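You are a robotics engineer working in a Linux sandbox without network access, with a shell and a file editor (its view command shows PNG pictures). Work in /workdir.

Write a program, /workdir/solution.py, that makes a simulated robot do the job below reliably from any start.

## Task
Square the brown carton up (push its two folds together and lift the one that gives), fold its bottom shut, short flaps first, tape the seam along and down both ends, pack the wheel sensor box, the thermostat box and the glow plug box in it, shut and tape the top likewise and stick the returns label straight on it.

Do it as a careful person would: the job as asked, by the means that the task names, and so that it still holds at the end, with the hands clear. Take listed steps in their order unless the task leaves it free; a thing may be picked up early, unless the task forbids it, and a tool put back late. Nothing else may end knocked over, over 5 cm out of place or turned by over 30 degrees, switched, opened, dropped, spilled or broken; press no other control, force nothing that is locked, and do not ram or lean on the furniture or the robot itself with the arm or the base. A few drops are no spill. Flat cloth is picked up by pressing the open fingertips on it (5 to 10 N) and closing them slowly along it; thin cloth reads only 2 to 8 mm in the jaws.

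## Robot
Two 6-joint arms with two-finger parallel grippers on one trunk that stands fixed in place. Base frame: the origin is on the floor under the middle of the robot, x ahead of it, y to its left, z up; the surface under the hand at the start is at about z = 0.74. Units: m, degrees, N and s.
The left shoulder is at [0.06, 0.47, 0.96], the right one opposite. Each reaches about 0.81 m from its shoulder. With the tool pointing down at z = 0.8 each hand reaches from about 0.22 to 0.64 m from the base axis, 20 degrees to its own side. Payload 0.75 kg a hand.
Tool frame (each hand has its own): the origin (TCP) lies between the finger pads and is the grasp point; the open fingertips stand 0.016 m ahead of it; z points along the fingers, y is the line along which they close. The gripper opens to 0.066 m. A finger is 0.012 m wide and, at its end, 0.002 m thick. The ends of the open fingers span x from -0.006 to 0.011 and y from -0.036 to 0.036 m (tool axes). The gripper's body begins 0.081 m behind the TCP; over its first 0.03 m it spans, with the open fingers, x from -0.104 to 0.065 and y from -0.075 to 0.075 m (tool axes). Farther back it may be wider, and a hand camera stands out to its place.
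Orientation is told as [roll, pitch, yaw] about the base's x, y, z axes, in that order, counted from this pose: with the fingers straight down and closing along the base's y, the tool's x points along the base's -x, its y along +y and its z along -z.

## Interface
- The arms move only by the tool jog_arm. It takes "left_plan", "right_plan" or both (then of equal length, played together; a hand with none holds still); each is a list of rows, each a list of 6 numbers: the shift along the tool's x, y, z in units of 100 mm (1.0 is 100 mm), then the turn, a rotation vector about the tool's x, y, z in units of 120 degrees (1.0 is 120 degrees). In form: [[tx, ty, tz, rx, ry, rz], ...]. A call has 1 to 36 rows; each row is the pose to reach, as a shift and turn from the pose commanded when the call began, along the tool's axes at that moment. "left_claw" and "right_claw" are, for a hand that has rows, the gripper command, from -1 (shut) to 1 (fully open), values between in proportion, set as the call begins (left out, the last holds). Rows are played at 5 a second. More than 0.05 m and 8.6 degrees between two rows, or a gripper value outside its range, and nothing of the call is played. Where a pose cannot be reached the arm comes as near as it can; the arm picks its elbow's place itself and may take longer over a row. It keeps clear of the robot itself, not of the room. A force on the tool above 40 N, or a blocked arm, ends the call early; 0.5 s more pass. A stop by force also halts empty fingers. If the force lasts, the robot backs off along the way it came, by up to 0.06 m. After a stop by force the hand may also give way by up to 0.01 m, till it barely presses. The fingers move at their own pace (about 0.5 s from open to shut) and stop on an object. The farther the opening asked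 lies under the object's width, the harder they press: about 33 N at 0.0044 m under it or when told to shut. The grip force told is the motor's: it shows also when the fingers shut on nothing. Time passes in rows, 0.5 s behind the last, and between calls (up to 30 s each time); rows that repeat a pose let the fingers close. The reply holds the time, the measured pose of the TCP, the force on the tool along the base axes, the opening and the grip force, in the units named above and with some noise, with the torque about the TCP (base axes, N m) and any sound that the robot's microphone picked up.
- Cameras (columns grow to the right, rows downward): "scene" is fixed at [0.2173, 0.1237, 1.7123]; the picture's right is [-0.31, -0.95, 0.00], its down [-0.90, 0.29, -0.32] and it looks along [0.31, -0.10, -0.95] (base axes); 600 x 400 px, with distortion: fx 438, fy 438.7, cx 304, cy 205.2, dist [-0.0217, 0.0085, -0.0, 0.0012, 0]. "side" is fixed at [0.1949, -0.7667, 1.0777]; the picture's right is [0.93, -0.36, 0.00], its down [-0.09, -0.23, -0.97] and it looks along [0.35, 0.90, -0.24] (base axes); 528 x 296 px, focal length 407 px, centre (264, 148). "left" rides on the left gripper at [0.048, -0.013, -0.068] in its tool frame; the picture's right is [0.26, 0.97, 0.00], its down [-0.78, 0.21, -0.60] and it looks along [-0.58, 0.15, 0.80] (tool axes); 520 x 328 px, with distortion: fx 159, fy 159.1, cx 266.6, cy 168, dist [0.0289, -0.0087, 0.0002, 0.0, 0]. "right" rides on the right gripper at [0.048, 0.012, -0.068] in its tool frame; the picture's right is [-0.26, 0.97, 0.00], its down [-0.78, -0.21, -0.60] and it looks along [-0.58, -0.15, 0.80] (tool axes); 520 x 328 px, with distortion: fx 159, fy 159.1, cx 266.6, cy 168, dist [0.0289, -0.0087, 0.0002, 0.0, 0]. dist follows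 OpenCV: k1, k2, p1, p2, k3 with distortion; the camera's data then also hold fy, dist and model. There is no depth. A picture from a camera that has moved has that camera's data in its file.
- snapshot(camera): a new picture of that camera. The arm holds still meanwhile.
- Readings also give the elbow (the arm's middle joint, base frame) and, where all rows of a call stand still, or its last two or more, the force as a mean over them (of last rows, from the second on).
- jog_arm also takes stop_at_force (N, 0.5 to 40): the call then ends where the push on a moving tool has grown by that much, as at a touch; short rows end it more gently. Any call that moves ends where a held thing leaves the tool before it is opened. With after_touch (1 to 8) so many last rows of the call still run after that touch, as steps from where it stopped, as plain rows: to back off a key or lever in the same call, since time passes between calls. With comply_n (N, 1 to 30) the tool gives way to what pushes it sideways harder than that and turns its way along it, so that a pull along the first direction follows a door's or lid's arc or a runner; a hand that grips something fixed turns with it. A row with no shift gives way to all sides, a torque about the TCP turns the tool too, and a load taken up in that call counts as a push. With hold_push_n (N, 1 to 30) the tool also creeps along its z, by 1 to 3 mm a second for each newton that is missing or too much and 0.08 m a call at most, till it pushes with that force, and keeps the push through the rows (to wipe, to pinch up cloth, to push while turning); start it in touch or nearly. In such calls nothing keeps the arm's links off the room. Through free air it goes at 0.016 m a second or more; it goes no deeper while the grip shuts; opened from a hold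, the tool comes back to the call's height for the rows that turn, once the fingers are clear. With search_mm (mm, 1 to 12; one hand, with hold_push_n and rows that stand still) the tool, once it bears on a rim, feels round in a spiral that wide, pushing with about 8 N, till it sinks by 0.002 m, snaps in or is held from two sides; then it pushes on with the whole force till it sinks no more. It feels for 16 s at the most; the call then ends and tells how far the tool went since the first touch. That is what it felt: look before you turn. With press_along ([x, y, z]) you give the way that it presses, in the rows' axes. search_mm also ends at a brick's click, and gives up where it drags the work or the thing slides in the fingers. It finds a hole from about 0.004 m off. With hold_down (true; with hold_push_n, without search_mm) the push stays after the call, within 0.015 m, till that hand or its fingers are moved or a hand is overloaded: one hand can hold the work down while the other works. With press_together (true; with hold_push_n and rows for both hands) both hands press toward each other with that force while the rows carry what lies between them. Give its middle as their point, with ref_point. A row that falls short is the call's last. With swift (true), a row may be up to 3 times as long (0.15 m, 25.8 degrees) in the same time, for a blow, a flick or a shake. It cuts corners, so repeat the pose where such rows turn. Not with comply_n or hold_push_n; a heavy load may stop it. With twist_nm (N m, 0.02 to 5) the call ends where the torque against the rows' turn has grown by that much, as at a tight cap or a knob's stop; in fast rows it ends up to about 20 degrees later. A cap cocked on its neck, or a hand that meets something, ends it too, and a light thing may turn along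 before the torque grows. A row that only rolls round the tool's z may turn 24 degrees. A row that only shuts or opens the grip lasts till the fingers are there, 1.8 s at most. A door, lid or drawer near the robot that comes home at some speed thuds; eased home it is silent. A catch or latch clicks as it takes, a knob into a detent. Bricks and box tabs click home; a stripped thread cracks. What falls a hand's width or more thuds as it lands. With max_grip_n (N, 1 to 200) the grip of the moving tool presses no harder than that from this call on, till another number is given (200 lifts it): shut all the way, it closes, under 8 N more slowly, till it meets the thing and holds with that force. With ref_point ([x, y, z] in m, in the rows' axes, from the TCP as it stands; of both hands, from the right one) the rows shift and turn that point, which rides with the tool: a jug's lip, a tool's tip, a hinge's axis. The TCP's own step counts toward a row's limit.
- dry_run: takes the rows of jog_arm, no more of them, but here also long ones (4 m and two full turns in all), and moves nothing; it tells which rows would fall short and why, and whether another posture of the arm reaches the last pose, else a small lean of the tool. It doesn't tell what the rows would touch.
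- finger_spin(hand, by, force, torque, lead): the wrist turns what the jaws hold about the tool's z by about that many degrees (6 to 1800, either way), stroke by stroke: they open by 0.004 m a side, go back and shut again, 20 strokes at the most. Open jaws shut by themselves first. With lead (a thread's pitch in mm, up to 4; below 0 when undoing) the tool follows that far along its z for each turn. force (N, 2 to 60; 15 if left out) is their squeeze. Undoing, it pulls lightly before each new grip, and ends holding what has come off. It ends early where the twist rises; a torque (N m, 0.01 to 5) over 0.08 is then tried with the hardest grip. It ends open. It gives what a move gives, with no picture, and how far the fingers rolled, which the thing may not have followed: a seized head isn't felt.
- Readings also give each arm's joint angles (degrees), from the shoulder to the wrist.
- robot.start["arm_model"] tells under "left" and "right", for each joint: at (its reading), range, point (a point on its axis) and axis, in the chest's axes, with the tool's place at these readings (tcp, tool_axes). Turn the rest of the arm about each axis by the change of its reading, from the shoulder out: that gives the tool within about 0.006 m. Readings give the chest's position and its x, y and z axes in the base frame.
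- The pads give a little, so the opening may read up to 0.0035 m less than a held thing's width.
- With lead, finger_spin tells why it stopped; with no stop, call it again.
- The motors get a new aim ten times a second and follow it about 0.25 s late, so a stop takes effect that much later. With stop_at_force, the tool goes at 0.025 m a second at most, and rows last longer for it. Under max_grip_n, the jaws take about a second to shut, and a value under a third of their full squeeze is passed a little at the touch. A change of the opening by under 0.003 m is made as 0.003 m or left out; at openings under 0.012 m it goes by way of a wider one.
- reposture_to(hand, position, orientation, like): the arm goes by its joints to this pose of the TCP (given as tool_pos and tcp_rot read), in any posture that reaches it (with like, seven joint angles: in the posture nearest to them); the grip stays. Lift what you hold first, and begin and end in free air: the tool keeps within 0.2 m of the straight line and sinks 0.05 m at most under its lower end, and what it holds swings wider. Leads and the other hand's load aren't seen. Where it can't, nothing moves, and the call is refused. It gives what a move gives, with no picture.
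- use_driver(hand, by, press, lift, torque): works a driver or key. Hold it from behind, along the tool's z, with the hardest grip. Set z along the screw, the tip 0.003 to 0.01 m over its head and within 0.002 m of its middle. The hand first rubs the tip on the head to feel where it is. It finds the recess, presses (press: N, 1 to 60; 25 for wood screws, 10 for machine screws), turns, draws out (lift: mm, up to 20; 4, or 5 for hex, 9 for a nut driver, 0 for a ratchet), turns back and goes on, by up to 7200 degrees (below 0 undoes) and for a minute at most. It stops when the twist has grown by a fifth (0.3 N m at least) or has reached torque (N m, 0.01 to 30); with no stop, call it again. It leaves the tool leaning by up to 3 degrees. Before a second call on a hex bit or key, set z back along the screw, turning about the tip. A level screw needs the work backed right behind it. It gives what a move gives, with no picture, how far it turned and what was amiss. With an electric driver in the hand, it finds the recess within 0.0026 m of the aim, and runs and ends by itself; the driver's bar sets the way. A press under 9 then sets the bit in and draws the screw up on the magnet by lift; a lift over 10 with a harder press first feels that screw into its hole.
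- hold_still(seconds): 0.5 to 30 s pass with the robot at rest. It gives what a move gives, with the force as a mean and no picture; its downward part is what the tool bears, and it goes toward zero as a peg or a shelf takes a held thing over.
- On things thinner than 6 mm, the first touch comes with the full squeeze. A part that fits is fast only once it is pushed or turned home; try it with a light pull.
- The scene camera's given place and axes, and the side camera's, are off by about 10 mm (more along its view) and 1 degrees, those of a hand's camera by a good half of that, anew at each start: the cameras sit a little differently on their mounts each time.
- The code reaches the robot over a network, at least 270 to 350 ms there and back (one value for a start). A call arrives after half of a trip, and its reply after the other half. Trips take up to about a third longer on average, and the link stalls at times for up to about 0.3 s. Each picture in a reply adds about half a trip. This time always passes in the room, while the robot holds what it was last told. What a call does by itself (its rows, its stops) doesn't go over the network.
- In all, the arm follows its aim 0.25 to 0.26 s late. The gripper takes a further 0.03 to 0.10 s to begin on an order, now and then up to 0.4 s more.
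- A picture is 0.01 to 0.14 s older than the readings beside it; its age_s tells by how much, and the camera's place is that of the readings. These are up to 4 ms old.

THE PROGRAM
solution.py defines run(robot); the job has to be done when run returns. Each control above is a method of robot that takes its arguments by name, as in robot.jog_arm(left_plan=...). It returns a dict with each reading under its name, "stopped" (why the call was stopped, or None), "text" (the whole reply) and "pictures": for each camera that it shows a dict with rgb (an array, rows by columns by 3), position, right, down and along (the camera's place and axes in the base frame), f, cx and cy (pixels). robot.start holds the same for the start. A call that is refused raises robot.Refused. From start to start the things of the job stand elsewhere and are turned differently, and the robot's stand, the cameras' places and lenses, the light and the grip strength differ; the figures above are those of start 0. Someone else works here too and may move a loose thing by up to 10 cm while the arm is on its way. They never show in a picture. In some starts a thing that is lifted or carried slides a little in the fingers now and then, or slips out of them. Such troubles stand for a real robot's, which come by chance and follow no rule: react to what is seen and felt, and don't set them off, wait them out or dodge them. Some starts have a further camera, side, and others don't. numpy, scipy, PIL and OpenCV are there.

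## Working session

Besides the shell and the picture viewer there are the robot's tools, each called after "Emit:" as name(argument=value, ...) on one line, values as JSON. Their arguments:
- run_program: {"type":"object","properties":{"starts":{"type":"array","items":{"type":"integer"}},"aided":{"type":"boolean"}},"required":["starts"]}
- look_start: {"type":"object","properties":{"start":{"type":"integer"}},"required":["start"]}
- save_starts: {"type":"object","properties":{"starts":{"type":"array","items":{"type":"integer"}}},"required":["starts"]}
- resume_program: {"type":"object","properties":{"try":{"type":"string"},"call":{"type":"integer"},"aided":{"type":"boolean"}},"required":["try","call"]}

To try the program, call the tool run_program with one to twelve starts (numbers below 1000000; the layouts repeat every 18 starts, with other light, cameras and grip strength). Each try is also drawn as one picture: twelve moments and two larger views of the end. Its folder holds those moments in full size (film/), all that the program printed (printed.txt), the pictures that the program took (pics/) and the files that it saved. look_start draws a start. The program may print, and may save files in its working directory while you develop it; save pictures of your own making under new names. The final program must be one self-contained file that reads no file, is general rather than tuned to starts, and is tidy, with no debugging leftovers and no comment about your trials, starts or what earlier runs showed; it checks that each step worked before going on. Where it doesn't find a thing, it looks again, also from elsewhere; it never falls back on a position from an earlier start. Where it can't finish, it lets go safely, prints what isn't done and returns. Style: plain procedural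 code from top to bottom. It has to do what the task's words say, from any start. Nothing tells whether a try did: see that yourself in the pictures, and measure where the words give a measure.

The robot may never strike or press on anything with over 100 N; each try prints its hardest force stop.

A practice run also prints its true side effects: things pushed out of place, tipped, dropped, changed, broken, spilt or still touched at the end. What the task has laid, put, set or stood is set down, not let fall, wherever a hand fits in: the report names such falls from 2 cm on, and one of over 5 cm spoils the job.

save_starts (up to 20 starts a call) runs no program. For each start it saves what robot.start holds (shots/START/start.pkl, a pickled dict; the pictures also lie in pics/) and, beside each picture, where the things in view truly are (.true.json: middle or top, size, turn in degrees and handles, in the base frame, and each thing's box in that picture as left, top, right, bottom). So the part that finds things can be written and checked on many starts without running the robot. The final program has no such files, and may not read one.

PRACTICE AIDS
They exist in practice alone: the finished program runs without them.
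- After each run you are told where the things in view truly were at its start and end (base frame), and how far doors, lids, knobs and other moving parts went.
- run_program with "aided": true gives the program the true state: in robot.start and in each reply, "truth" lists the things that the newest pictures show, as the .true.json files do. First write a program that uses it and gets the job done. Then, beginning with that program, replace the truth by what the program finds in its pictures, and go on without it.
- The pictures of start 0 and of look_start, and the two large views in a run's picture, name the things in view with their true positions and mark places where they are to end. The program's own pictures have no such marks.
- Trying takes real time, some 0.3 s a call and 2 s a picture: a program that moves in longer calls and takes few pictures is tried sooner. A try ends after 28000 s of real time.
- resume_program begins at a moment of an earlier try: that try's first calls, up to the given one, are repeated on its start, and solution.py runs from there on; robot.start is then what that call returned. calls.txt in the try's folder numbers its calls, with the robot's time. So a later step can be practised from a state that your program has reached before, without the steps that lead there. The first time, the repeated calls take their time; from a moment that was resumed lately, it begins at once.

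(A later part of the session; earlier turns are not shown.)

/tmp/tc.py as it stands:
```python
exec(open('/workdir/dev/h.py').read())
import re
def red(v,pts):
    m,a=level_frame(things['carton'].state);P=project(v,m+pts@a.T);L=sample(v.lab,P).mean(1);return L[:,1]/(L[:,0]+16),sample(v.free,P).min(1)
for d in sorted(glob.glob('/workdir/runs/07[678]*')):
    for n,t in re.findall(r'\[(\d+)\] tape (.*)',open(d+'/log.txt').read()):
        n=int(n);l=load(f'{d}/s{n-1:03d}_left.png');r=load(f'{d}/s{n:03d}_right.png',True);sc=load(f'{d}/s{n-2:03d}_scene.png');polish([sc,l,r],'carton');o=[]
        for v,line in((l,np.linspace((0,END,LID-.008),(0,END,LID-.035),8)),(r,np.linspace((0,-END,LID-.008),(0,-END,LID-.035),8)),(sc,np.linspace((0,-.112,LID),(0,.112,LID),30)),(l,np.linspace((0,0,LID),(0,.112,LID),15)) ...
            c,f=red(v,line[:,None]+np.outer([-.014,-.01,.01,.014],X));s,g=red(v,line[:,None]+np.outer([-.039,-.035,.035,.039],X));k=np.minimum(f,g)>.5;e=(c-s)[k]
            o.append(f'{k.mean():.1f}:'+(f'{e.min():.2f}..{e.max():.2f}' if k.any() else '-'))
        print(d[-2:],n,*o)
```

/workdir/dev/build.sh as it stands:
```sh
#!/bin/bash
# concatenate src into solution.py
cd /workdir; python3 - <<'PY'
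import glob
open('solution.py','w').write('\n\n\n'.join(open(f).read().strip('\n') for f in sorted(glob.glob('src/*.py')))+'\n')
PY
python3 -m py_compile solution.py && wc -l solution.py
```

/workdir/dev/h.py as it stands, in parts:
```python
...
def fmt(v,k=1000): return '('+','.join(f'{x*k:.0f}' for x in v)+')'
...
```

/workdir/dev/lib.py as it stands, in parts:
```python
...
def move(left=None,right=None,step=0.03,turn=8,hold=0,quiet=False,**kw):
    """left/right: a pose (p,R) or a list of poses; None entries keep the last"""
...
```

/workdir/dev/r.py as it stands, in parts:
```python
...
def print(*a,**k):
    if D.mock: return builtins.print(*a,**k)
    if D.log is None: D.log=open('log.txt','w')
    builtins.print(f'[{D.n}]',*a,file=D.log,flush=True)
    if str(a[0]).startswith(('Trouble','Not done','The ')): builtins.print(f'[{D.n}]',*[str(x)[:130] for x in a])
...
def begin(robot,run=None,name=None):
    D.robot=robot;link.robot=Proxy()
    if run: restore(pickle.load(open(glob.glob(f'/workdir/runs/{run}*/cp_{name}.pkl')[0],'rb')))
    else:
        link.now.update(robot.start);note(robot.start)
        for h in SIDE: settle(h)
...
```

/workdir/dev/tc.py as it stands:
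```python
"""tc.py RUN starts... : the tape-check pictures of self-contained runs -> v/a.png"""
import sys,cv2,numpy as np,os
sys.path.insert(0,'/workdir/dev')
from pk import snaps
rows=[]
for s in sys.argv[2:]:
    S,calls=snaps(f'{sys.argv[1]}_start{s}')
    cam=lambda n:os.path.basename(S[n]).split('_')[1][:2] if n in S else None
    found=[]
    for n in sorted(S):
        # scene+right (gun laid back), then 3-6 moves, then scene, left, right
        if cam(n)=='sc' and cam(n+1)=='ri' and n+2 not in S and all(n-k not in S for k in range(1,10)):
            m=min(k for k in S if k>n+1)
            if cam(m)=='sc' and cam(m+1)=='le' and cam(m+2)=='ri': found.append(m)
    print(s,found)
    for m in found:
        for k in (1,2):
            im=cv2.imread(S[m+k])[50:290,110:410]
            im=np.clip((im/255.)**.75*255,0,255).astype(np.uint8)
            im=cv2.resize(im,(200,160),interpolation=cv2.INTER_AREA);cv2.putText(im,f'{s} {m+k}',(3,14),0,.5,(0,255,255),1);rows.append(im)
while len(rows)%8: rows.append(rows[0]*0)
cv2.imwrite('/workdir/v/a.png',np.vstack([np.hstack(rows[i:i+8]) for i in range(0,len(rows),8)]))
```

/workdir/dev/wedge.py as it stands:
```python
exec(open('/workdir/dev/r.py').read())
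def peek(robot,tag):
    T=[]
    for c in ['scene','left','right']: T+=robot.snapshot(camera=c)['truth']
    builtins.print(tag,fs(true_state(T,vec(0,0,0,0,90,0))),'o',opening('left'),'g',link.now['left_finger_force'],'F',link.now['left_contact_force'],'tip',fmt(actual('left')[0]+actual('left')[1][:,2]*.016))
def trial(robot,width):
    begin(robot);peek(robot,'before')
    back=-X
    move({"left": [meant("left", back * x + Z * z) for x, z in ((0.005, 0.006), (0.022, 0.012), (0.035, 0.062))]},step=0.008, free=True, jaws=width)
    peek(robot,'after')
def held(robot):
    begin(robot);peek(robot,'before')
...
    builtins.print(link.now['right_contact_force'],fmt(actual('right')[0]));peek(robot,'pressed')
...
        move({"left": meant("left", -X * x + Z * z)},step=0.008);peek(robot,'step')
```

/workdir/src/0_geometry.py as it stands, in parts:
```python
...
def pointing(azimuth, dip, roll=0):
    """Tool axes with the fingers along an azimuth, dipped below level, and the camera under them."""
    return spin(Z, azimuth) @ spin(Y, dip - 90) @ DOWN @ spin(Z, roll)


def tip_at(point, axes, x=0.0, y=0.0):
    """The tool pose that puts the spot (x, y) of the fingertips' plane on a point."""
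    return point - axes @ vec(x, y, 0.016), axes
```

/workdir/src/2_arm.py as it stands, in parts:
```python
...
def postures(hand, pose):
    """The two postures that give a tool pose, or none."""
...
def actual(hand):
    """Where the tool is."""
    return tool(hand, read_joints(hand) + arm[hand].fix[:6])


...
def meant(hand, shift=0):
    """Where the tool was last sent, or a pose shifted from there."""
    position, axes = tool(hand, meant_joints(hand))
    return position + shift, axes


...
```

Emit:
resume_program(try="180_start562", call=79, aided=true)

```text
start 562: the program crashed; ended at 228 s after 3 calls; force stops 0; side effects: returns carton front bottom is still touched; picture: runs/183_start562/film.png
truly, at the start (base frame, m): brown carton middle [0.48, 0.065, 0.742], turned -90.0 degrees; wheel sensor box middle [0.359, 0.312, 0.758], turned -42.0 degrees; brown carton inside top [0.435, 0.065, 0.828], turned -90.0 degrees; thermostat box middle [0.645, 0.322, 0.76], turned -175.0 degrees; glow plug box middle [0.538, 0.305, 0.754], turned 118.0 degrees; returns label middle [0.405, -0.33, 0.815], turned -90.0 degrees; brown carton back bottom flap middle [0.386, -0.105, 0.752], turned to 0.0 degrees (shut 90.0, open 0.0); brown carton right bottom flap middle [0.39, -0.14, 0.745], turned to -0.0 degrees (shut 90.0, open 0.0); brown carton back wall middle [0.48, -0.105, 0.752], turned to 178.0 degrees (shut 90.0, open 0.0); brown carton front bottom flap middle [0.386, 0.065, 0.742], turned to 0.0 degrees (shut 90.0, open 0.0); brown carton left bottom flap middle [0.39, 0.1, 0.749], turned to 0.0 degrees (shut 90.0, open 0.0); brown carton left wall middle [0.48, 0.1, 0.749], turned to 2.0 degrees (shut 90.0, open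 0.0); brown carton back top flap middle [0.574, -0.105, 0.752], turned to 0.0 degrees (shut 90.0, open 0.0); label feeder middle [0.431, -0.33, 0.777], turned -90.0 degrees; brown carton front top flap middle [0.574, 0.065, 0.742], turned to 0.0 degrees (shut 90.0, open 0.0); brown carton left top flap middle [0.57, 0.1, 0.749], turned to 0.0 degrees (shut 90.0, open 0.0)
truly, at the end (base frame, m): brown carton middle [0.484, 0.113, 0.742], turned -89.0 degrees; wheel sensor box middle [0.359, 0.315, 0.758], turned -42.0 degrees; brown carton inside top [0.439, 0.112, 0.828], turned -89.0 degrees; thermostat box middle [0.645, 0.322, 0.76], turned -175.0 degrees; glow plug box middle [0.537, 0.322, 0.754], turned 119.0 degrees; returns label middle [0.405, -0.33, 0.815], turned -90.0 degrees; brown carton front bottom flap middle [0.39, 0.11, 0.742], turned to -0.0 degrees (shut 90.0, open 0.0); brown carton right bottom flap middle [0.397, -0.005, 0.828], turned to 1.1 degrees (shut 90.0, open 0.0); brown carton right wall middle [0.487, -0.004, 0.829], turned to 93.3 degrees (shut 90.0, open 0.0); brown carton back bottom flap middle [0.39, 0.12, 0.916], turned to -0.9 degrees (shut 90.0, open 0.0); brown carton left bottom flap middle [0.391, 0.236, 0.828], turned to 1.3 degrees (shut 90.0, open 0.0); brown carton right top flap middle [0.577, -0.002, 0.828], turned to 0.0 degrees (shut 90.0, open 0.0); brown carton back wall middle [0.484, 0.123, 0.915], turned to 86.7 degrees (shut 90.0, open 0.0); brown carton left wall middle [0.481, 0.239, 0.828], turned to 93.3 degrees (shut 90.0, open 0.0); brown carton front top flap middle [0.578, 0.115, 0.742], turned to 0.0 degrees (shut 90.0, open 0.0); brown carton back top flap middle [0.577, 0.125, 0.915], turned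 to 0.0 degrees (shut 90.0, open 0.0)
truly, parts that move: brown carton back bottom flap turns from 90 (shut) to 0 (open) degrees: 0 at the start, -0.9 to 0 on the way, -0.9 at the end; brown carton right bottom flap turns from 90 (shut) to 0 (open) degrees: -0 at the start, -0 to 1.1 on the way, 1.1 at the end; brown carton back wall turns from 90 (shut) to 0 (open) degrees: 178 at the start, 86.7 to 178 on the way, 86.7 at the end; brown carton front bottom flap turns from 90 (shut) to 0 (open) degrees: 0 at the start, 0 to 0 on the way, -0 at the end; brown carton left bottom flap turns from 90 (shut) to 0 (open) degrees: 0 at the start, 0 to 1.3 on the way, 1.3 at the end; brown carton left wall turns from 90 (shut) to 0 (open) degrees: 2 at the start, 2 to 93.3 on the way, 93.3 at the end; brown carton back top flap turns from 90 (shut) to 0 (open) degrees: 0 at the start, 0 to 0 on the way, 0 at the end; brown carton front top flap turns from 90 (shut) to 0 (open) degrees: 0 at the start, 0 to 0 on the way, 0 at the end
before (484,118,828) 0 90 1 93 1/1/-1/0 ?/0/0/0 o 0.0 g 18.9 F [-1.6, 6.8, 14.8] tip (354,74,745)
Traceback (most recent call last):
  File "solution.py", line 2, in run
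    def run(robot): held(robot)
                    ~~~~^^^^^^^
  File "<string>", line 14, in held
  File "/workdir/src/2_arm.py", line 201, in move
    paths[hand].append(posture_near(hand, blend(a, b, (k + 1) / count), paths[hand][-1]))
                       ~~~~~~~~~~~~^^^^^^^^^^^^^^^^^^^^^^^^^^^^^^^^^^^^^^^^^^^^^^^^^^^^^
  File "/workdir/src/2_arm.py", line 75, in posture_near
    raise Trouble(f"a pose is out of the {hand} hand's reach")
<run_path>.Trouble: a pose is out of the right hand's reach
```

```bash
cd /workdir; sed -i 's/A=pointing(90,60)/A=pointing(70,38)/; s/vec(.47,.06,.96)/vec(.45,.05,.95)/; s/vec(.47,.06,.895)/vec(.45,.05,.895)/' dev/wedge.py; tail -8 dev/wedge.py; cat solution.py; cat > /tmp/o4.py <<'E'
exec(open('/workdir/dev/h.py').read())
for az,dip in((70,38),(55,35),(60,30)):
  for p in((.45,.05,.95),(.47,.06,.96),(.45,.02,.96)): print(az,dip,p,[fmt(q,1) for q in postures('right',tip_at(vec(*p),pointing(az,dip),-.006))][:1])
E
python3 /tmp/o4.py
```

```text
    peek(robot,'after')
def held(robot):
    begin(robot);peek(robot,'before')
    A=pointing(70,38)
    move({'right':[meant('right',Z*.07),tip_at(vec(.45,.05,.95),A,-.006),tip_at(vec(.45,.05,.895),A,-.006)]},step=.01)
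    builtins.print(link.now['right_contact_force'],fmt(actual('right')[0]));peek(robot,'pressed')
    for x,z in((.005,.006),(.008,.003),(.009,.003),(.013,0),(0,.05)):
        move({"left": meant("left", -X * x + Z * z)},step=0.008);peek(robot,'step')
exec(open('/workdir/dev/wedge.py').read())
def run(robot): held(robot)
70 38 (0.45, 0.05, 0.95) ['(47,31,80,44,26,-56)']
70 38 (0.47, 0.06, 0.96) ['(46,35,72,39,30,-50)']
70 38 (0.45, 0.02, 0.96) ['(45,27,86,48,27,-61)']
55 35 (0.45, 0.05, 0.95) ['(52,29,86,12,11,-13)']
55 35 (0.47, 0.06, 0.96) ['(51,32,79,12,15,-14)']
55 35 (0.45, 0.02, 0.96) ['(50,24,92,24,10,-26)']
60 30 (0.45, 0.05, 0.95) ['(50,29,89,75,9,-79)']
60 30 (0.47, 0.06, 0.96) ['(49,32,82,55,11,-60)']
60 30 (0.45, 0.02, 0.96) ['(48,24,95,83,11,-89)']
```

Emit:
resume_program(try="180_start562", call=79, aided=true)

```text
start 562: the program ran to its end; ended at 252 s after 27 calls; force stops 0; side effects: returns carton right is still touched; returns carton front bottom is still touched; picture: runs/184_start562/film.png
truly, at the start (base frame, m): brown carton middle [0.48, 0.065, 0.742], turned -90.0 degrees; wheel sensor box middle [0.359, 0.312, 0.758], turned -42.0 degrees; brown carton inside top [0.435, 0.065, 0.828], turned -90.0 degrees; thermostat box middle [0.645, 0.322, 0.76], turned -175.0 degrees; glow plug box middle [0.538, 0.305, 0.754], turned 118.0 degrees; returns label middle [0.405, -0.33, 0.815], turned -90.0 degrees; brown carton back bottom flap middle [0.386, -0.105, 0.752], turned to 0.0 degrees (shut 90.0, open 0.0); brown carton right bottom flap middle [0.39, -0.14, 0.745], turned to -0.0 degrees (shut 90.0, open 0.0); brown carton back wall middle [0.48, -0.105, 0.752], turned to 178.0 degrees (shut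 90.0, open 0.0); brown carton front bottom flap middle [0.386, 0.065, 0.742], turned to 0.0 degrees (shut 90.0, open 0.0); brown carton left bottom flap middle [0.39, 0.1, 0.749], turned to 0.0 degrees (shut 90.0, open 0.0); brown carton left wall middle [0.48, 0.1, 0.749], turned to 2.0 degrees (shut 90.0, open 0.0); brown carton back top flap middle [0.574, -0.105, 0.752], turned to 0.0 degrees (shut 90.0, open 0.0); label feeder middle [0.431, -0.33, 0.777], turned -90.0 degrees; brown carton front top flap middle [0.574, 0.065, 0.742], turned to 0.0 degrees (shut 90.0, open 0.0); brown carton left top flap middle [0.57, 0.1, 0.749], turned to 0.0 degrees (shut 90.0, open 0.0)
truly, at the end (base frame, m): brown carton middle [0.454, 0.143, 0.767], turned -98.0 degrees; wheel sensor box middle [0.359, 0.315, 0.758], turned -42.0 degrees; thermostat box middle [0.645, 0.322, 0.76], turned -175.0 degrees; glow plug box middle [0.537, 0.322, 0.754], turned 119.0 degrees; returns label middle [0.405, -0.33, 0.815], turned -90.0 degrees; brown carton right wall middle [0.454, 0.04, 0.845], turned to 106.1 degrees (shut 90.0, open 0.0); brown carton right bottom flap middle [0.366, 0.052, 0.859], turned to 1.1 degrees (shut 90.0, open 0.0); brown carton front bottom flap middle [0.363, 0.154, 0.783], turned to 1.2 degrees (shut 90.0, open 0.0); brown carton right top flap middle [0.542, 0.028, 0.831], turned to 0.0 degrees (shut 90.0, open 0.0); brown carton back wall middle [0.486, 0.178, 0.934], turned to 73.9 degrees (shut 90.0, open 0.0); brown carton back bottom flap middle [0.394, 0.19, 0.95], turned to -0.9 degrees (shut 90.0, open 0.0); brown carton back top flap middle [0.578, 0.166, 0.919], turned to 0.0 degrees (shut 90.0, open 0.0); brown carton front top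 flap middle [0.546, 0.131, 0.753], turned to 1.3 degrees (shut 90.0, open 0.0); brown carton left bottom flap middle [0.398, 0.291, 0.871], turned to 1.2 degrees (shut 90.0, open 0.0); brown carton left top flap middle [0.574, 0.269, 0.842], turned to 1.3 degrees (shut 90.0, open 0.0); label feeder middle [0.431, -0.33, 0.777], turned -90.0 degrees
truly, parts that move: brown carton back bottom flap turns from 90 (shut) to 0 (open) degrees: 0 at the start, -0.9 to 0 on the way, -0.9 at the end; brown carton right bottom flap turns from 90 (shut) to 0 (open) degrees: -0 at the start, -0 to 1.1 on the way, 1.1 at the end; brown carton back wall turns from 90 (shut) to 0 (open) degrees: 178 at the start, 66.9 to 178 on the way, 73.9 at the end; brown carton front bottom flap turns from 90 (shut) to 0 (open) degrees: 0 at the start, 0 to 1.2 on the way, 1.2 at the end; brown carton left bottom flap turns from 90 (shut) to 0 (open) degrees: 0 at the start, 0 to 1.3 on the way, 1.2 at the end; brown carton left wall turns from 90 (shut) to 0 (open) degrees: 2 at the start, 2 to 112 on the way, 110.8 at the end; brown carton back top flap turns from 90 (shut) to 0 (open) degrees: 0 at the start, 0 to 0 on the way, 0 at the end; brown carton front top flap turns from 90 (shut) to 0 (open) degrees: 0 at the start, 0 to 1.3 on the way, 1.3 at the end
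before (484,118,828) 0 90 1 93 1/1/-1/0 ?/0/0/0 o 0.0 g 18.9 F [-1.6, 6.8, 14.8] tip (354,74,745)
[1.7, 0.0, 3.0] (445,35,909)
pressed (483,145,822) 0 90 1 112 1/1/-1/0 ?/0/0/0 o 0.0 g 18.7 F [-1.8, 6.2, 15.0] tip (354,74,745)
step (477,145,823) 0 90 2 112 1/1/-1/0 ?/0/0/0 o 0.0 g 18.8 F [5.0, -4.6, 1.3] tip (349,76,745)
step (470,146,823) 0 90 1 111 1/1/-1/0 ?/0/0/0 o 0.0 g 18.6 F [5.2, -5.0, 0.0] tip (341,76,745)
step (460,146,823) 0 90 1 111 1/1/-1/0 ?/0/0/0 o 0.0 g 18.7 F [4.9, -3.8, -2.7] tip (331,77,745)
step (447,146,823) 0 90 1 111 1/1/-1/0 1/0/0/0 o 0.0 g 18.8 F [4.1, -3.7, -2.4] tip (318,78,745)
step (469,160,851) 3 99 -7 107 1/1/-1/1 1/0/0/1 o 0.0 g 19.2 F [2.1, -5.4, -6.3] tip (314,78,788)
```

```bash
cd /workdir && dev/build.sh; cmp solution.py dev/solution_180.py && echo SAME; wc -l solution.py; python3 dev/tc.py 180 557 558 559 560 561 563 564 565 566 567 568; cat dev/wedge.py
```

```text
2056 solution.py
SAME
2056 solution.py
557 [223, 449]
558 [200, 429]
559 [199, 426]
560 [223, 459]
561 [201, 451]
563 [197, 438]
564 [222, 457]
565 [199, 440]
566 [221, 448]
567 [197, 440]
568 [222, 478]
exec(open('/workdir/dev/r.py').read())
def peek(robot,tag):
    T=[]
    for c in ['scene','left','right']: T+=robot.snapshot(camera=c)['truth']
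    builtins.print(tag,fs(true_state(T,vec(0,0,0,0,90,0))),'o',opening('left'),'g',link.now['left_finger_force'],'F',link.now['left_contact_force'],'tip',fmt(actual('left')[0]+actual('left')[1][:,2]*.016))
def trial(robot,width):
    begin(robot);peek(robot,'before')
    back=-X
    move({"left": [meant("left", back * x + Z * z) for x, z in ((0.005, 0.006), (0.022, 0.012), (0.035, 0.062))]},step=0.008, free=True, jaws=width)
    peek(robot,'after')
def held(robot):
    begin(robot);peek(robot,'before')
    A=pointing(70,38)
    move({'right':[meant('right',Z*.07),tip_at(vec(.45,.05,.95),A,-.006),tip_at(vec(.45,.05,.895),A,-.006)]},step=.01)
    builtins.print(link.now['right_contact_force'],fmt(actual('right')[0]));peek(robot,'pressed')
    for x,z in((.005,.006),(.008,.003),(.009,.003),(.013,0),(0,.05)):
        move({"left": meant("left", -X * x + Z * z)},step=0.008);peek(robot,'step')
```

View /workdir/v/a.png

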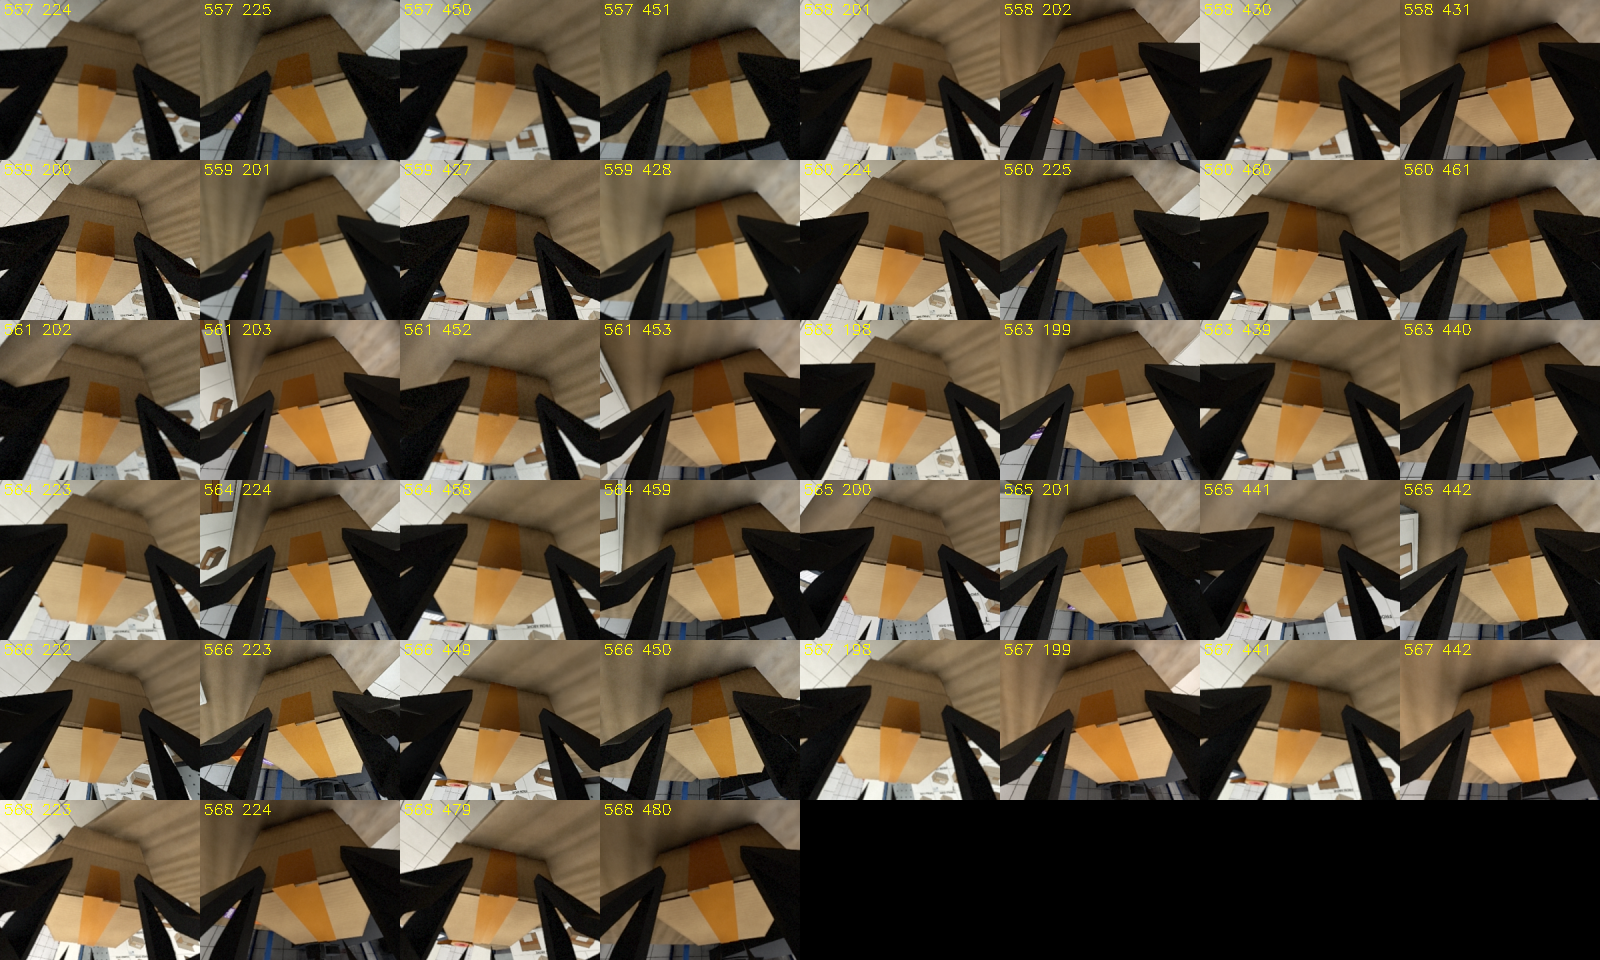

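```bash
cd /workdir && cat src/5_carton.py
```

```text
# ---------------------------------------------------------------- squaring and turning the carton

# Where the carton stands (x, y, yaw) while it is folded, taped, packed and labelled.
WORK = (0.433, -0.051, 38.5)


def level_frame(state):
    """The carton's middle, and level axes with y along its seam."""
    return state[:3].copy(), spin(Z, state[YAW])


def upper_flaps():
    return FLAPS[round(cos(things["carton"].state[PITCH]))]


def sheared(state, angle):
    """The state of the lying carton once its short walls have swung to an angle."""
    other = state.copy()
    other[:3] += spin(Z, state[YAW])[:, 1] * WIDE / 2 * (cos(state[SHEAR]) - cos(angle))
    other[SHEAR] = angle
    return on_bench("carton", other)


def pin_pose(state, inward, height, dip=43):
    """The left fingertips, flat, at the edge of the lying carton's lowest flap."""
    middle, axes = level_frame(sheared(state, 90))
    spot = vec(-LONG_HINGE - FLAP + inward, -0.035, BENCH + height - middle[2])
    return compose((middle, axes), tip_at(spot, pointing(-27, dip, -90), y=0.002))


def lifting_way(state, first, last, gap=0.0):
    """The right fingers' way as they push the right fold toward the left one and lift it."""
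    middle, axes = level_frame(sheared(state, 90))
    way = []
    for angle in np.linspace(first, last, 1 + int(abs(last - first) / 4)):
        lean = np.interp(angle, (0, 20, 60, 90), (3, 15, 50, 55))
        fold = spin(X, -angle) @ vec(np.interp(angle, (60, 90), (0, 0.035)), -0.167, -0.004)
        press = vec(0, np.interp(angle, (2, 15), (0.003, 0.015)), np.interp(angle, (2, 30), (0.01, 0.003)))
        spot = vec(-0.07, -0.123, -WIDE / 2) + fold + spin(X, -max(angle, 90 - lean)) @ (press - Z * gap)
        way.append(compose((middle, axes), tip_at(spot, pointing(90, 90 - lean), x=-0.006)))
    return way


def squaring_ways(state):
    beside = lifting_way(state, state[SHEAR], state[SHEAR], 0.016)
    return {"left": [pin_pose(state, -0.016, 0.04, 47), pin_pose(state, -0.015, -0.003, 47), pin_pose(state, -0.015, 0.009)],
            "right": [shifted(beside[0], Z * 0.06)] + beside + lifting_way(state, state[SHEAR], 133)[::5]}


def room_to_square(state):
    """How much room there is for the hands and for the flat carton itself."""
    middle, axes = level_frame(state)
    spots = middle + np.array(list(product(np.linspace(-0.137, 0.137, 9), np.linspace(-0.205, 0.205, 13), [0.01]))) @ axes.T
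    return min(*[room(hand, way, 0, ("carton", *BOXES)) for hand, way in squaring_ways(state).items()],
               *[(distance(spots, block).min() - 0.009) / 2 for name in ("gun", "feeder", "leaflet") for block in blocks(name)])


def dragging_way(hand, start, end, axes, turn=0):
    """Fingertips press on a spot and drag it to another. They aim beyond both, as the arm gives, more so at long reach."""
    sink = Z * np.interp(norm((start - shoulder(hand))[:2]), (0.27, 0.55), (0.006, 0.012))
    beyond = end + (end - start) * 0.01 / max(norm(end - start), 0.008)
    spots = [start + Z * 0.05, start - sink, beyond - sink, end - sink / 3, end + Z * 0.05]
    return [tip_at(spot, spin(Z, turn * (k > 1)) @ axes, x=0.006) for k, spot in enumerate(spots)]


def drag(name, hand, jaws, stroke):
    """Drag a thing with one hand. stroke gives the spot to press on, its shift and its turn."""
    def plan():
        spot, shift, turn = stroke()
        leans = product(heading(spot - shoulder(hand)) - turn / 2 + vec(0, 30, -30), (60, 80, 50, 40))
        return {hand: roomiest(hand, [dragging_way(hand, spot, spot + shift, pointing(*lean), turn) for lean in leans], jaws, [name])}

    move(approach(name, plan, jaws), step=0.008, free=True)
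    _, shift, turn = stroke()
    things[name].state += np.r_[shift, 0, 0, turn]


def slide_flat():
    """Drag the flat carton to where there is room to square it."""
    state = things["carton"].state
    goals = [np.r_[x, y, state[2:YAW], yaw, state[SHEAR:]]
             for x, yaw, y in product((0.48, 0.47, 0.49, 0.46, 0.5), (0, -5, 3, -10, 6, 9), np.arange(-0.03, 0.06, 0.02))]
    goal = max(goals, key=lambda goal: min(room_to_square(goal), 0.003))

    def plan():
        spots = {hand: [middle + axes @ vec(-0.02, 0.11 * SIDE[hand], 0.003) for middle, axes in map(level_frame, (state, goal))]
                 for hand in SIDE}
        return {hand: dragging_way(hand, *spots[hand], pointing(-30 * SIDE[hand], 70)) for hand in SIDE}

    for _ in range(4):
        near = (abs(state - goal)[[0, 1, YAW]] < (0.012, 0.025, 4)).all()
        if state[SHEAR] > 10 or near and room_to_square(state) > -0.003:
            return
        move(approach("carton", plan, 0.02, BOXES), step=0.008, free=True)
        state[:] = goal
        look("carton")
    raise Trouble("there is no room to square the carton")


def pin_lower_layer(state):
    """Feel for the bench, then set the left fingertips on the strip of the lowest flap that sticks out."""
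    def height():
        position, axes = actual("left")
        return (position + axes @ vec(0, 0.002, 0.016))[2] - BENCH

    move({"left": pin_pose(state, -0.015, 0.01, 47)}, step=0.01, free=True)
    move({"left": pin_pose(state, -0.015, -0.007, 47)}, step=0.005)
    bench = height()
    move({"left": pin_pose(state, -0.015, bench + 0.009)}, free=True)
    move({"left": pin_pose(state, -0.01, bench + 0.0065)}, free=True)
    inward, sink = 0.015 * (state[SHEAR] > 20), 0.046 * norm((meant("left")[0] - shoulder("left"))[:2])**2 - 0.003
    move({"left": [pin_pose(state, inward + x, bench + z) for x, z in ((0.004, 0.0065), (0.01, 0), (0.007, -sink))]}, step=0.003)


def square_up():
    """Push the right fold in against the pinned lower layer, lift it, and hold it past upright till it stays square."""
    state = things["carton"].state
    seek("carton", [sheared(state, angle) for angle in ((2,) if state[SHEAR] < 10 else (2, 45, 65, 85))])
    slide_flat()
    if state[SHEAR] > 70 and room_to_square(state) < -0.003:
        carry(0.49, 0.05, 90, 0)
    ways = approach("carton", lambda: squaring_ways(state), 0, BOXES)
    start, farthest = state.copy(), 134.5 if state[SHEAR] < 75 else 138
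    pin_lower_layer(start)
    try:
        move({"right": ways["right"][:2]}, step=0.01, free=True)
        state[:] = sheared(start, 90)
        move({"right": lifting_way(start, start[SHEAR], farthest)}, step=0.015)
        call("hold_still", seconds=20)
        move({"right": lifting_way(start, farthest, 70)}, free=True)
    finally:
        back = -level_frame(start)[1][:, 0]
        move({"left": [meant("left", back * x + Z * z) for x, z in ((0.005, 0.014), (0.022, 0.02), (0.035, 0.07))]},
             step=0.008, free=True)
    call("hold_still", seconds=3)
    look("carton", SIDE, [sheared(start, angle) for angle in (2, 70, 90)])
    if not 86 - job.failures < state[SHEAR] < 98:
        raise Trouble("the carton did not stay square")


def carton_way(x, y, pitch, yaw):
    """Poses that lift the carton just off the bench, turn it and set it down at a place."""
    start = things["carton"].state
    way, changing = [pose_of(start)], [0, 1, PITCH, YAW]
    for share in np.linspace(0, 1, 10):
        state = start.copy()
        state[changing] += ((x, y, pitch, yaw) - start[changing]) * np.clip(share * vec(1.2, 1.5, 1, 1.5) - [0.2, 0, 0, 0], 0, 1)
        way.append(shifted(pose_of(on_bench("carton", state)), Z * 0.014))
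    return way + [shifted(way[-1], -Z * 0.015)]


def flap_hold(hand, dip, roll):
    """In the carton's axes, the pose that has the tip of an open short flap between the jaws."""
    state = things["carton"].state
    end = 1 if state[FLAPS[-1][0]] > 45 else -1
    flap = carton_blocks(state)[FLAPS[end][hand == "right"] - SHEAR - 1]
    return flap.middle + Z * end * (FLAP / 2 - 0.013), spin(Y, -state[PITCH]) @ pointing(0, dip, roll)


def carrying_ways(x, y, pitch, yaw):
    """The hands' ways to the open short flaps, with the carton to a place, and away from it."""
    def carrying_way(hand, roll, dip):
        way = [compose(pose, flap_hold(hand, dip, roll)) for pose in carton_way(x, y, pitch, yaw)]
        back = pointing(state[YAW], dip + 20)[:, 2] * -0.055
        away = shifted(way[-1], back) if pitch % 180 else (way[-1][0] + Z * 0.045, pointing(yaw, 68, roll))
        return [shifted(way[0], back), *way, away]

    state = things["carton"].state
    dips = (22, 18, 25, 14) if pitch != state[PITCH] else (35, 45, 55) if pitch % 180 else (68, 80, 55)
    return {hand: roomiest(hand, [carrying_way(hand, *lean) for lean in product((0, 180), dips)], 0.04) for hand in SIDE}


def carry(x, y, pitch, yaw):
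    """Take the carton by its open short flaps and set it down at a place."""
    state = things["carton"].state
    ways = approach("carton", partial(carrying_ways, x, y, pitch, yaw), 0.04)
    move({hand: way[:2] for hand, way in ways.items()}, step=0.01)
    try:
        grip(SIDE, 15, 0.0005, 0.008)
        move({hand: way[2:-2] for hand, way in ways.items()}, step=0.014)
        move({hand: way[-2] for hand, way in ways.items()}, step=0.005)
        state[:] = on_bench("carton", [x, y, 0, 0, pitch, yaw, *state[SHEAR:]])
    finally:
        set_jaws(SIDE, 0.03)
    move({hand: way[-1] for hand, way in ways.items()}, step=0.01, free=True)
    look("carton", SIDE)


def stand_up(pitch):
    """Bring the carton from lying, with open flaps toward the robot, to standing at the working place."""
    state = things["carton"].state
    if state[PITCH] != pitch:
        if min(room(hand, way, 0.04) for hand, way in carrying_ways(0.41, 0, pitch, 0).items()) < 0.003:
            carry(0.49, 0.04, state[PITCH], 0)
        carry(0.41, 0, pitch, 0)
    to_work()


def shove(x, y, yaw):
    """Slide the standing carton to a place, two opposite corners of it between the open jaws, where they have some play."""
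    state = things["carton"].state
    dips = (50, 65, 35) if state[upper_flaps()].min() > 45 else (33, 43)

    def shoving_way(hand, diagonal, dip):
        out = vec(diagonal, 1, 0) * SIDE[hand]
        at = tip_at(out * vec(FLANK - 0.022, END - 0.022, 0) + Z * 0.033, pointing(heading(-out), dip), -0.006)
        near = [shifted(at, out * 0.02 + Z * 0.04), shifted(at, out * 0.015 + Z * 0.008)]
        start, end = level_frame(state), (vec(x, y, state[2]), spin(Z, yaw + np.clip(yaw - state[YAW], -3, 3)))
        return [*[compose(start, pose) for pose in near], *[compose(blend(start, end, k / 4), at) for k in range(5)],
                *[compose(end, pose) for pose in near[::-1]]]

    def plan():
        options = [{hand: roomiest(hand, [shoving_way(hand, diagonal, dip) for dip in dips], 0.066) for hand in SIDE}
                   for diagonal in (1, -1)]
        return max(options, key=lambda ways: min(0, *[room(hand, way, 0.066) for hand, way in ways.items()]))

    move(approach("carton", plan, 0.066), step=0.008, turn=3, free=True)
    state[[0, 1, YAW]] = x, y, yaw
    look("carton", SIDE)


def to_work(leeway=1.0):
    """Bring the standing carton to the working place: more exactly while it can be carried, or after repeated trouble."""
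    def miss():
        return max(norm(state[:2] - WORK[:2]) / 0.02, abs(state[YAW] - WORK[2]) / 4.5) / leeway

    state = things["carton"].state
    is_open = state[upper_flaps()].max() < 20
    for allowed in (0.65 if is_open or job.failures > 1 else 1, 1, 1.2):
        if miss() < allowed:
            return
        if is_open:
            carry(*WORK[:2], state[PITCH], WORK[2])
        else:
            shove(*WORK)
    if miss() > 1.5:
        raise Trouble("the carton does not get to the working place")


def lay_down():
    """Take the carton, its bottom up, between the fingertips of both hands and lay it with its open top toward the robot."""
    state = things["carton"].state

    def squeeze(hand, depth):
        axes = pointing(-90 * SIDE[hand], 8 * (hand == "right"))
        spot = tip_at(vec(-0.042, SIDE[hand] * (WALL - depth), 0.012), axes)
        return compose((np.zeros(3), spin(Y, -180)), spot)

    def plan():
        way = carton_way(0.48, 0.03, 270, 0)
        return {hand: [compose(way[0], squeeze(hand, -0.025))] + [compose(pose, squeeze(hand, 0.0055)) for pose in way]
                + [compose(way[-1], squeeze(hand, -0.025))] for hand in SIDE}

    shove(0.43, 0, 18)
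    ways = approach("carton", plan, 0.045)
    move({hand: way[:2] for hand, way in ways.items()}, step=0.005)
    move({hand: way[2:-2] for hand, way in ways.items()}, step=0.012)
    move({hand: way[-2:] for hand, way in ways.items()}, step=0.006, free=True)
    state[:] = on_bench("carton", [0.48, 0.03, 0, 0, 270, 0, *state[SHEAR:]])
    look("carton")
```

```bash
cd /workdir && cat >> dev/wedge.py <<'EOF'
def held2(robot):
    begin(robot);peek(robot,'before')
    A=pointing(70,38)
    p,R=meant('right')
    move({'right':[meant('right',vec(0,-.02,.04)),meant('right',vec(0,-.02,.13)),tip_at(vec(.45,.05,.96),A,-.006)]},step=.01)
    builtins.print(link.now['right_contact_force'],fmt(actual('right')[0]));peek(robot,'over')
    move({'right':[tip_at(vec(.45,.05,.89),A,-.006)]},step=.006)
    builtins.print(link.now['right_contact_force'],fmt(actual('right')[0]));peek(robot,'pressed')
    for x,z in((.005,.006),(.008,.003),(.009,.003),(.013,0),(0,.05)):
        move({"left": meant("left", -X * x + Z * z)},step=0.008);peek(robot,'step')
EOF
cat dev/stub.sh; ls; ls runs 2>/dev/null | tail -5; cat dev/r.py | head -80
```

```text
#!/bin/bash
# stub.sh 'body of run'
printf "exec(open('/workdir/dev/r.py').read())\ndef run(robot):\n    global TRIES\n    %s\n" "$1" > /workdir/solution.py
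__pycache__
dev
old
pics
runs
shots
solution.py
src
start0
v
180_start568
181_start562
182_start562
183_start562
184_start562
"""run harness: logs to log.txt, saves snapshots and checkpoints, compares estimates with the truth"""
exec(open('/workdir/dev/h.py').read())
import builtins
D.trace=();D.cams=('left','right');D.names=['carton'];D.log=None;D.save=True;D.step=0;D.tag=0
def print(*a,**k):
    if D.mock: return builtins.print(*a,**k)
    if D.log is None: D.log=open('log.txt','w')
    builtins.print(f'[{D.n}]',*a,file=D.log,flush=True)
    if str(a[0]).startswith(('Trouble','Not done','The ')): builtins.print(f'[{D.n}]',*[str(x)[:130] for x in a])
def note(r):
    for t in r.get('truth') or []: D.truth[t['name']]=t
    if 'truth' in r: D.seen=[t['name'] for t in r['truth']]
def stack(tb=None): return '>'.join(f'{f.name}:{f.lineno}' for f in (traceback.extract_tb(tb) if tb else traceback.extract_stack()) if '/src/' in f.filename and f.name not in('call','follow','move','attempt','work_through','run','snapshot','begin_way'))
class Proxy:
    def __getattr__(s,name):
        if name in('start','Refused'): return getattr(D.robot,name)
        def f(**k):
            r=getattr(D.robot,name)(**k);D.n+=1
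            if D.mock: return r
            if name=='snapshot':
                note(r);D.last=r.get('truth') or []
                if D.save:
                    c=k['camera'];p=r['pictures'][c];cv2.imwrite(f's{D.n:03d}_{c}.png',p['rgb'][:,:,::-1]);link.now.update(r)
                    pickle.dump(dict(dump(),pic={k:v for k,v in p.items() if k!='rgb'},truth=r.get('truth')),open(f's{D.n:03d}_{c}.pkl','wb'))
            else:
                extra=[l[:330] for l in r['text'].split('\n') if not l.startswith(('time_s','left_','right_','chest','left joints','right joints','stops so far'))]
                pickle.dump((D.n,name,stack(),k,{a:b for a,b in r.items() if a not in('pictures','truth')}),open('calls.pkl','ab'))
                print('  .',stack(),*[f"{h[0]}F={fmt(r[h+'_contact_force'],1)} o={r[h+'_opening']*1000:.1f}" for h in SIDE if h+'_plan' in k],*extra)
                if any(t in stack() for t in D.trace):
                    T=[];link.now.update(r)
                    for c in D.cams: s.snapshot(camera=c);T+=D.last
                    print('     true',*[error_of(n,T).split('|')[-1] for n in D.names],*[f'{h[0]}tip={fmt(actual(h)[0]+actual(h)[1][:,2]*.016)}' for h in SIDE])
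            return r
        return f
def error_of(name,truth):
    s=things[name].state
    if name=='carton':
        t=true_state(truth,s);return fs(s)+' | true '+fs(t)
    T={t['name']:t for t in truth};p,R=place(name)
    t=T.get({'label':'returns label','gun':'red tape gun'}.get(name,name))
    if name=='gun': p=p+R@GUNC
    return f"{fmt(p)} {heading(R[:,0]):.0f}"+(f" | true-est {fmt(V(*t['centre'])-p)} yaw {wrap(t['yaw']-heading(R[:,0]),90):.0f} tilt {t['tilt']}" if t else '')
GUNC=V(.1402,.05,0)
_snapshot,_locate,_attempt,_lih,_scan,_best=snapshot,locate,attempt,look_in_hand,scan_flaps,best_posture
def snapshot(camera,*a):
    v=_snapshot(camera,*a);v.truth=getattr(D,'last',[]);return v
def locate(views,name,*a):
    t=time.process_time();ok=_locate(views,name,*a)
    if ok or 'keep_track' not in stack(): print('look',name,''.join(v.camera[0] for v in views),f'{agreement(views,name):.2f}' if ok else 'FAIL',error_of(name,sum((v.truth for v in views),[])),f'{time.process_time()-t:.0f}s')
    return ok
def scan_flaps(views,flaps):
    _scan(views,flaps);print('scan',error_of('carton',sum((v.truth for v in views),[])))
def look_in_hand(name,*a):
    s=things[name].state.copy();_lih(name,*a);d=things[name].state-s;print('in hand',name,fmt(d[:3]),fmt(d[3:6],1),error_of(name,D.truth.values()).split('|')[-1])
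_share,_inside=tape_share,look_inside
def tape_share(views,a,b,facing):
    r=_share(views,a,b,facing);D.shares=getattr(D,'shares',[])[-2:]+[r]
    if facing[2] and len(views)>1: print('tape',D.shares)
    return r
def look_inside(names):
    _inside(names)
    if not D.mock:
        m,a=level_frame(true_state(D.truth.values(),things['carton'].state))
        print('inside',*[fmt(in_carton(n).mean(0)[:2])+'/'+(fmt((D.truth[n]['centre']-m)@a-Z*in_carton(n).mean(0)) if n in D.truth else '') for n in names],fmt(middle_gap()) if len(names)>1 else '')
def best_posture(hand,poses,*a,**k):
    r=_best(hand,poses,*a,**k)
    if r[1]<-.004 and sys._getframe(1).f_code.co_name=='begin_way': print('NO POSTURE',hand,r[1]);why(hand,poses)
    return r
def cp(name):
    if not D.mock: pickle.dump(dump(),open(f'cp_{name}.pkl','wb'));print(f'== cp {name} t={link.now["time_s"]:.0f}')
def attempt(title,action):
    titles=[t for t,_ in STEPS]
    if title in titles and D.step!=titles.index(title): D.step=titles.index(title);cp(D.step)
    def traced():
        try: action()
        except Trouble as e:
            print('raised at',stack(e.__traceback__))
            if not D.mock:
                T=[];cp(f't{D.n}')
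                for c in ['scene',*SIDE]+['side']*('side' in D.robot.start.get('pictures',{})): link.robot.snapshot(camera=c);T+=D.last
```

```bash
cd /workdir && printf "exec(open('/workdir/dev/wedge.py').read())\ndef run(robot):\n    held2(robot)\n" > solution.py
```

```text
(no output)
```

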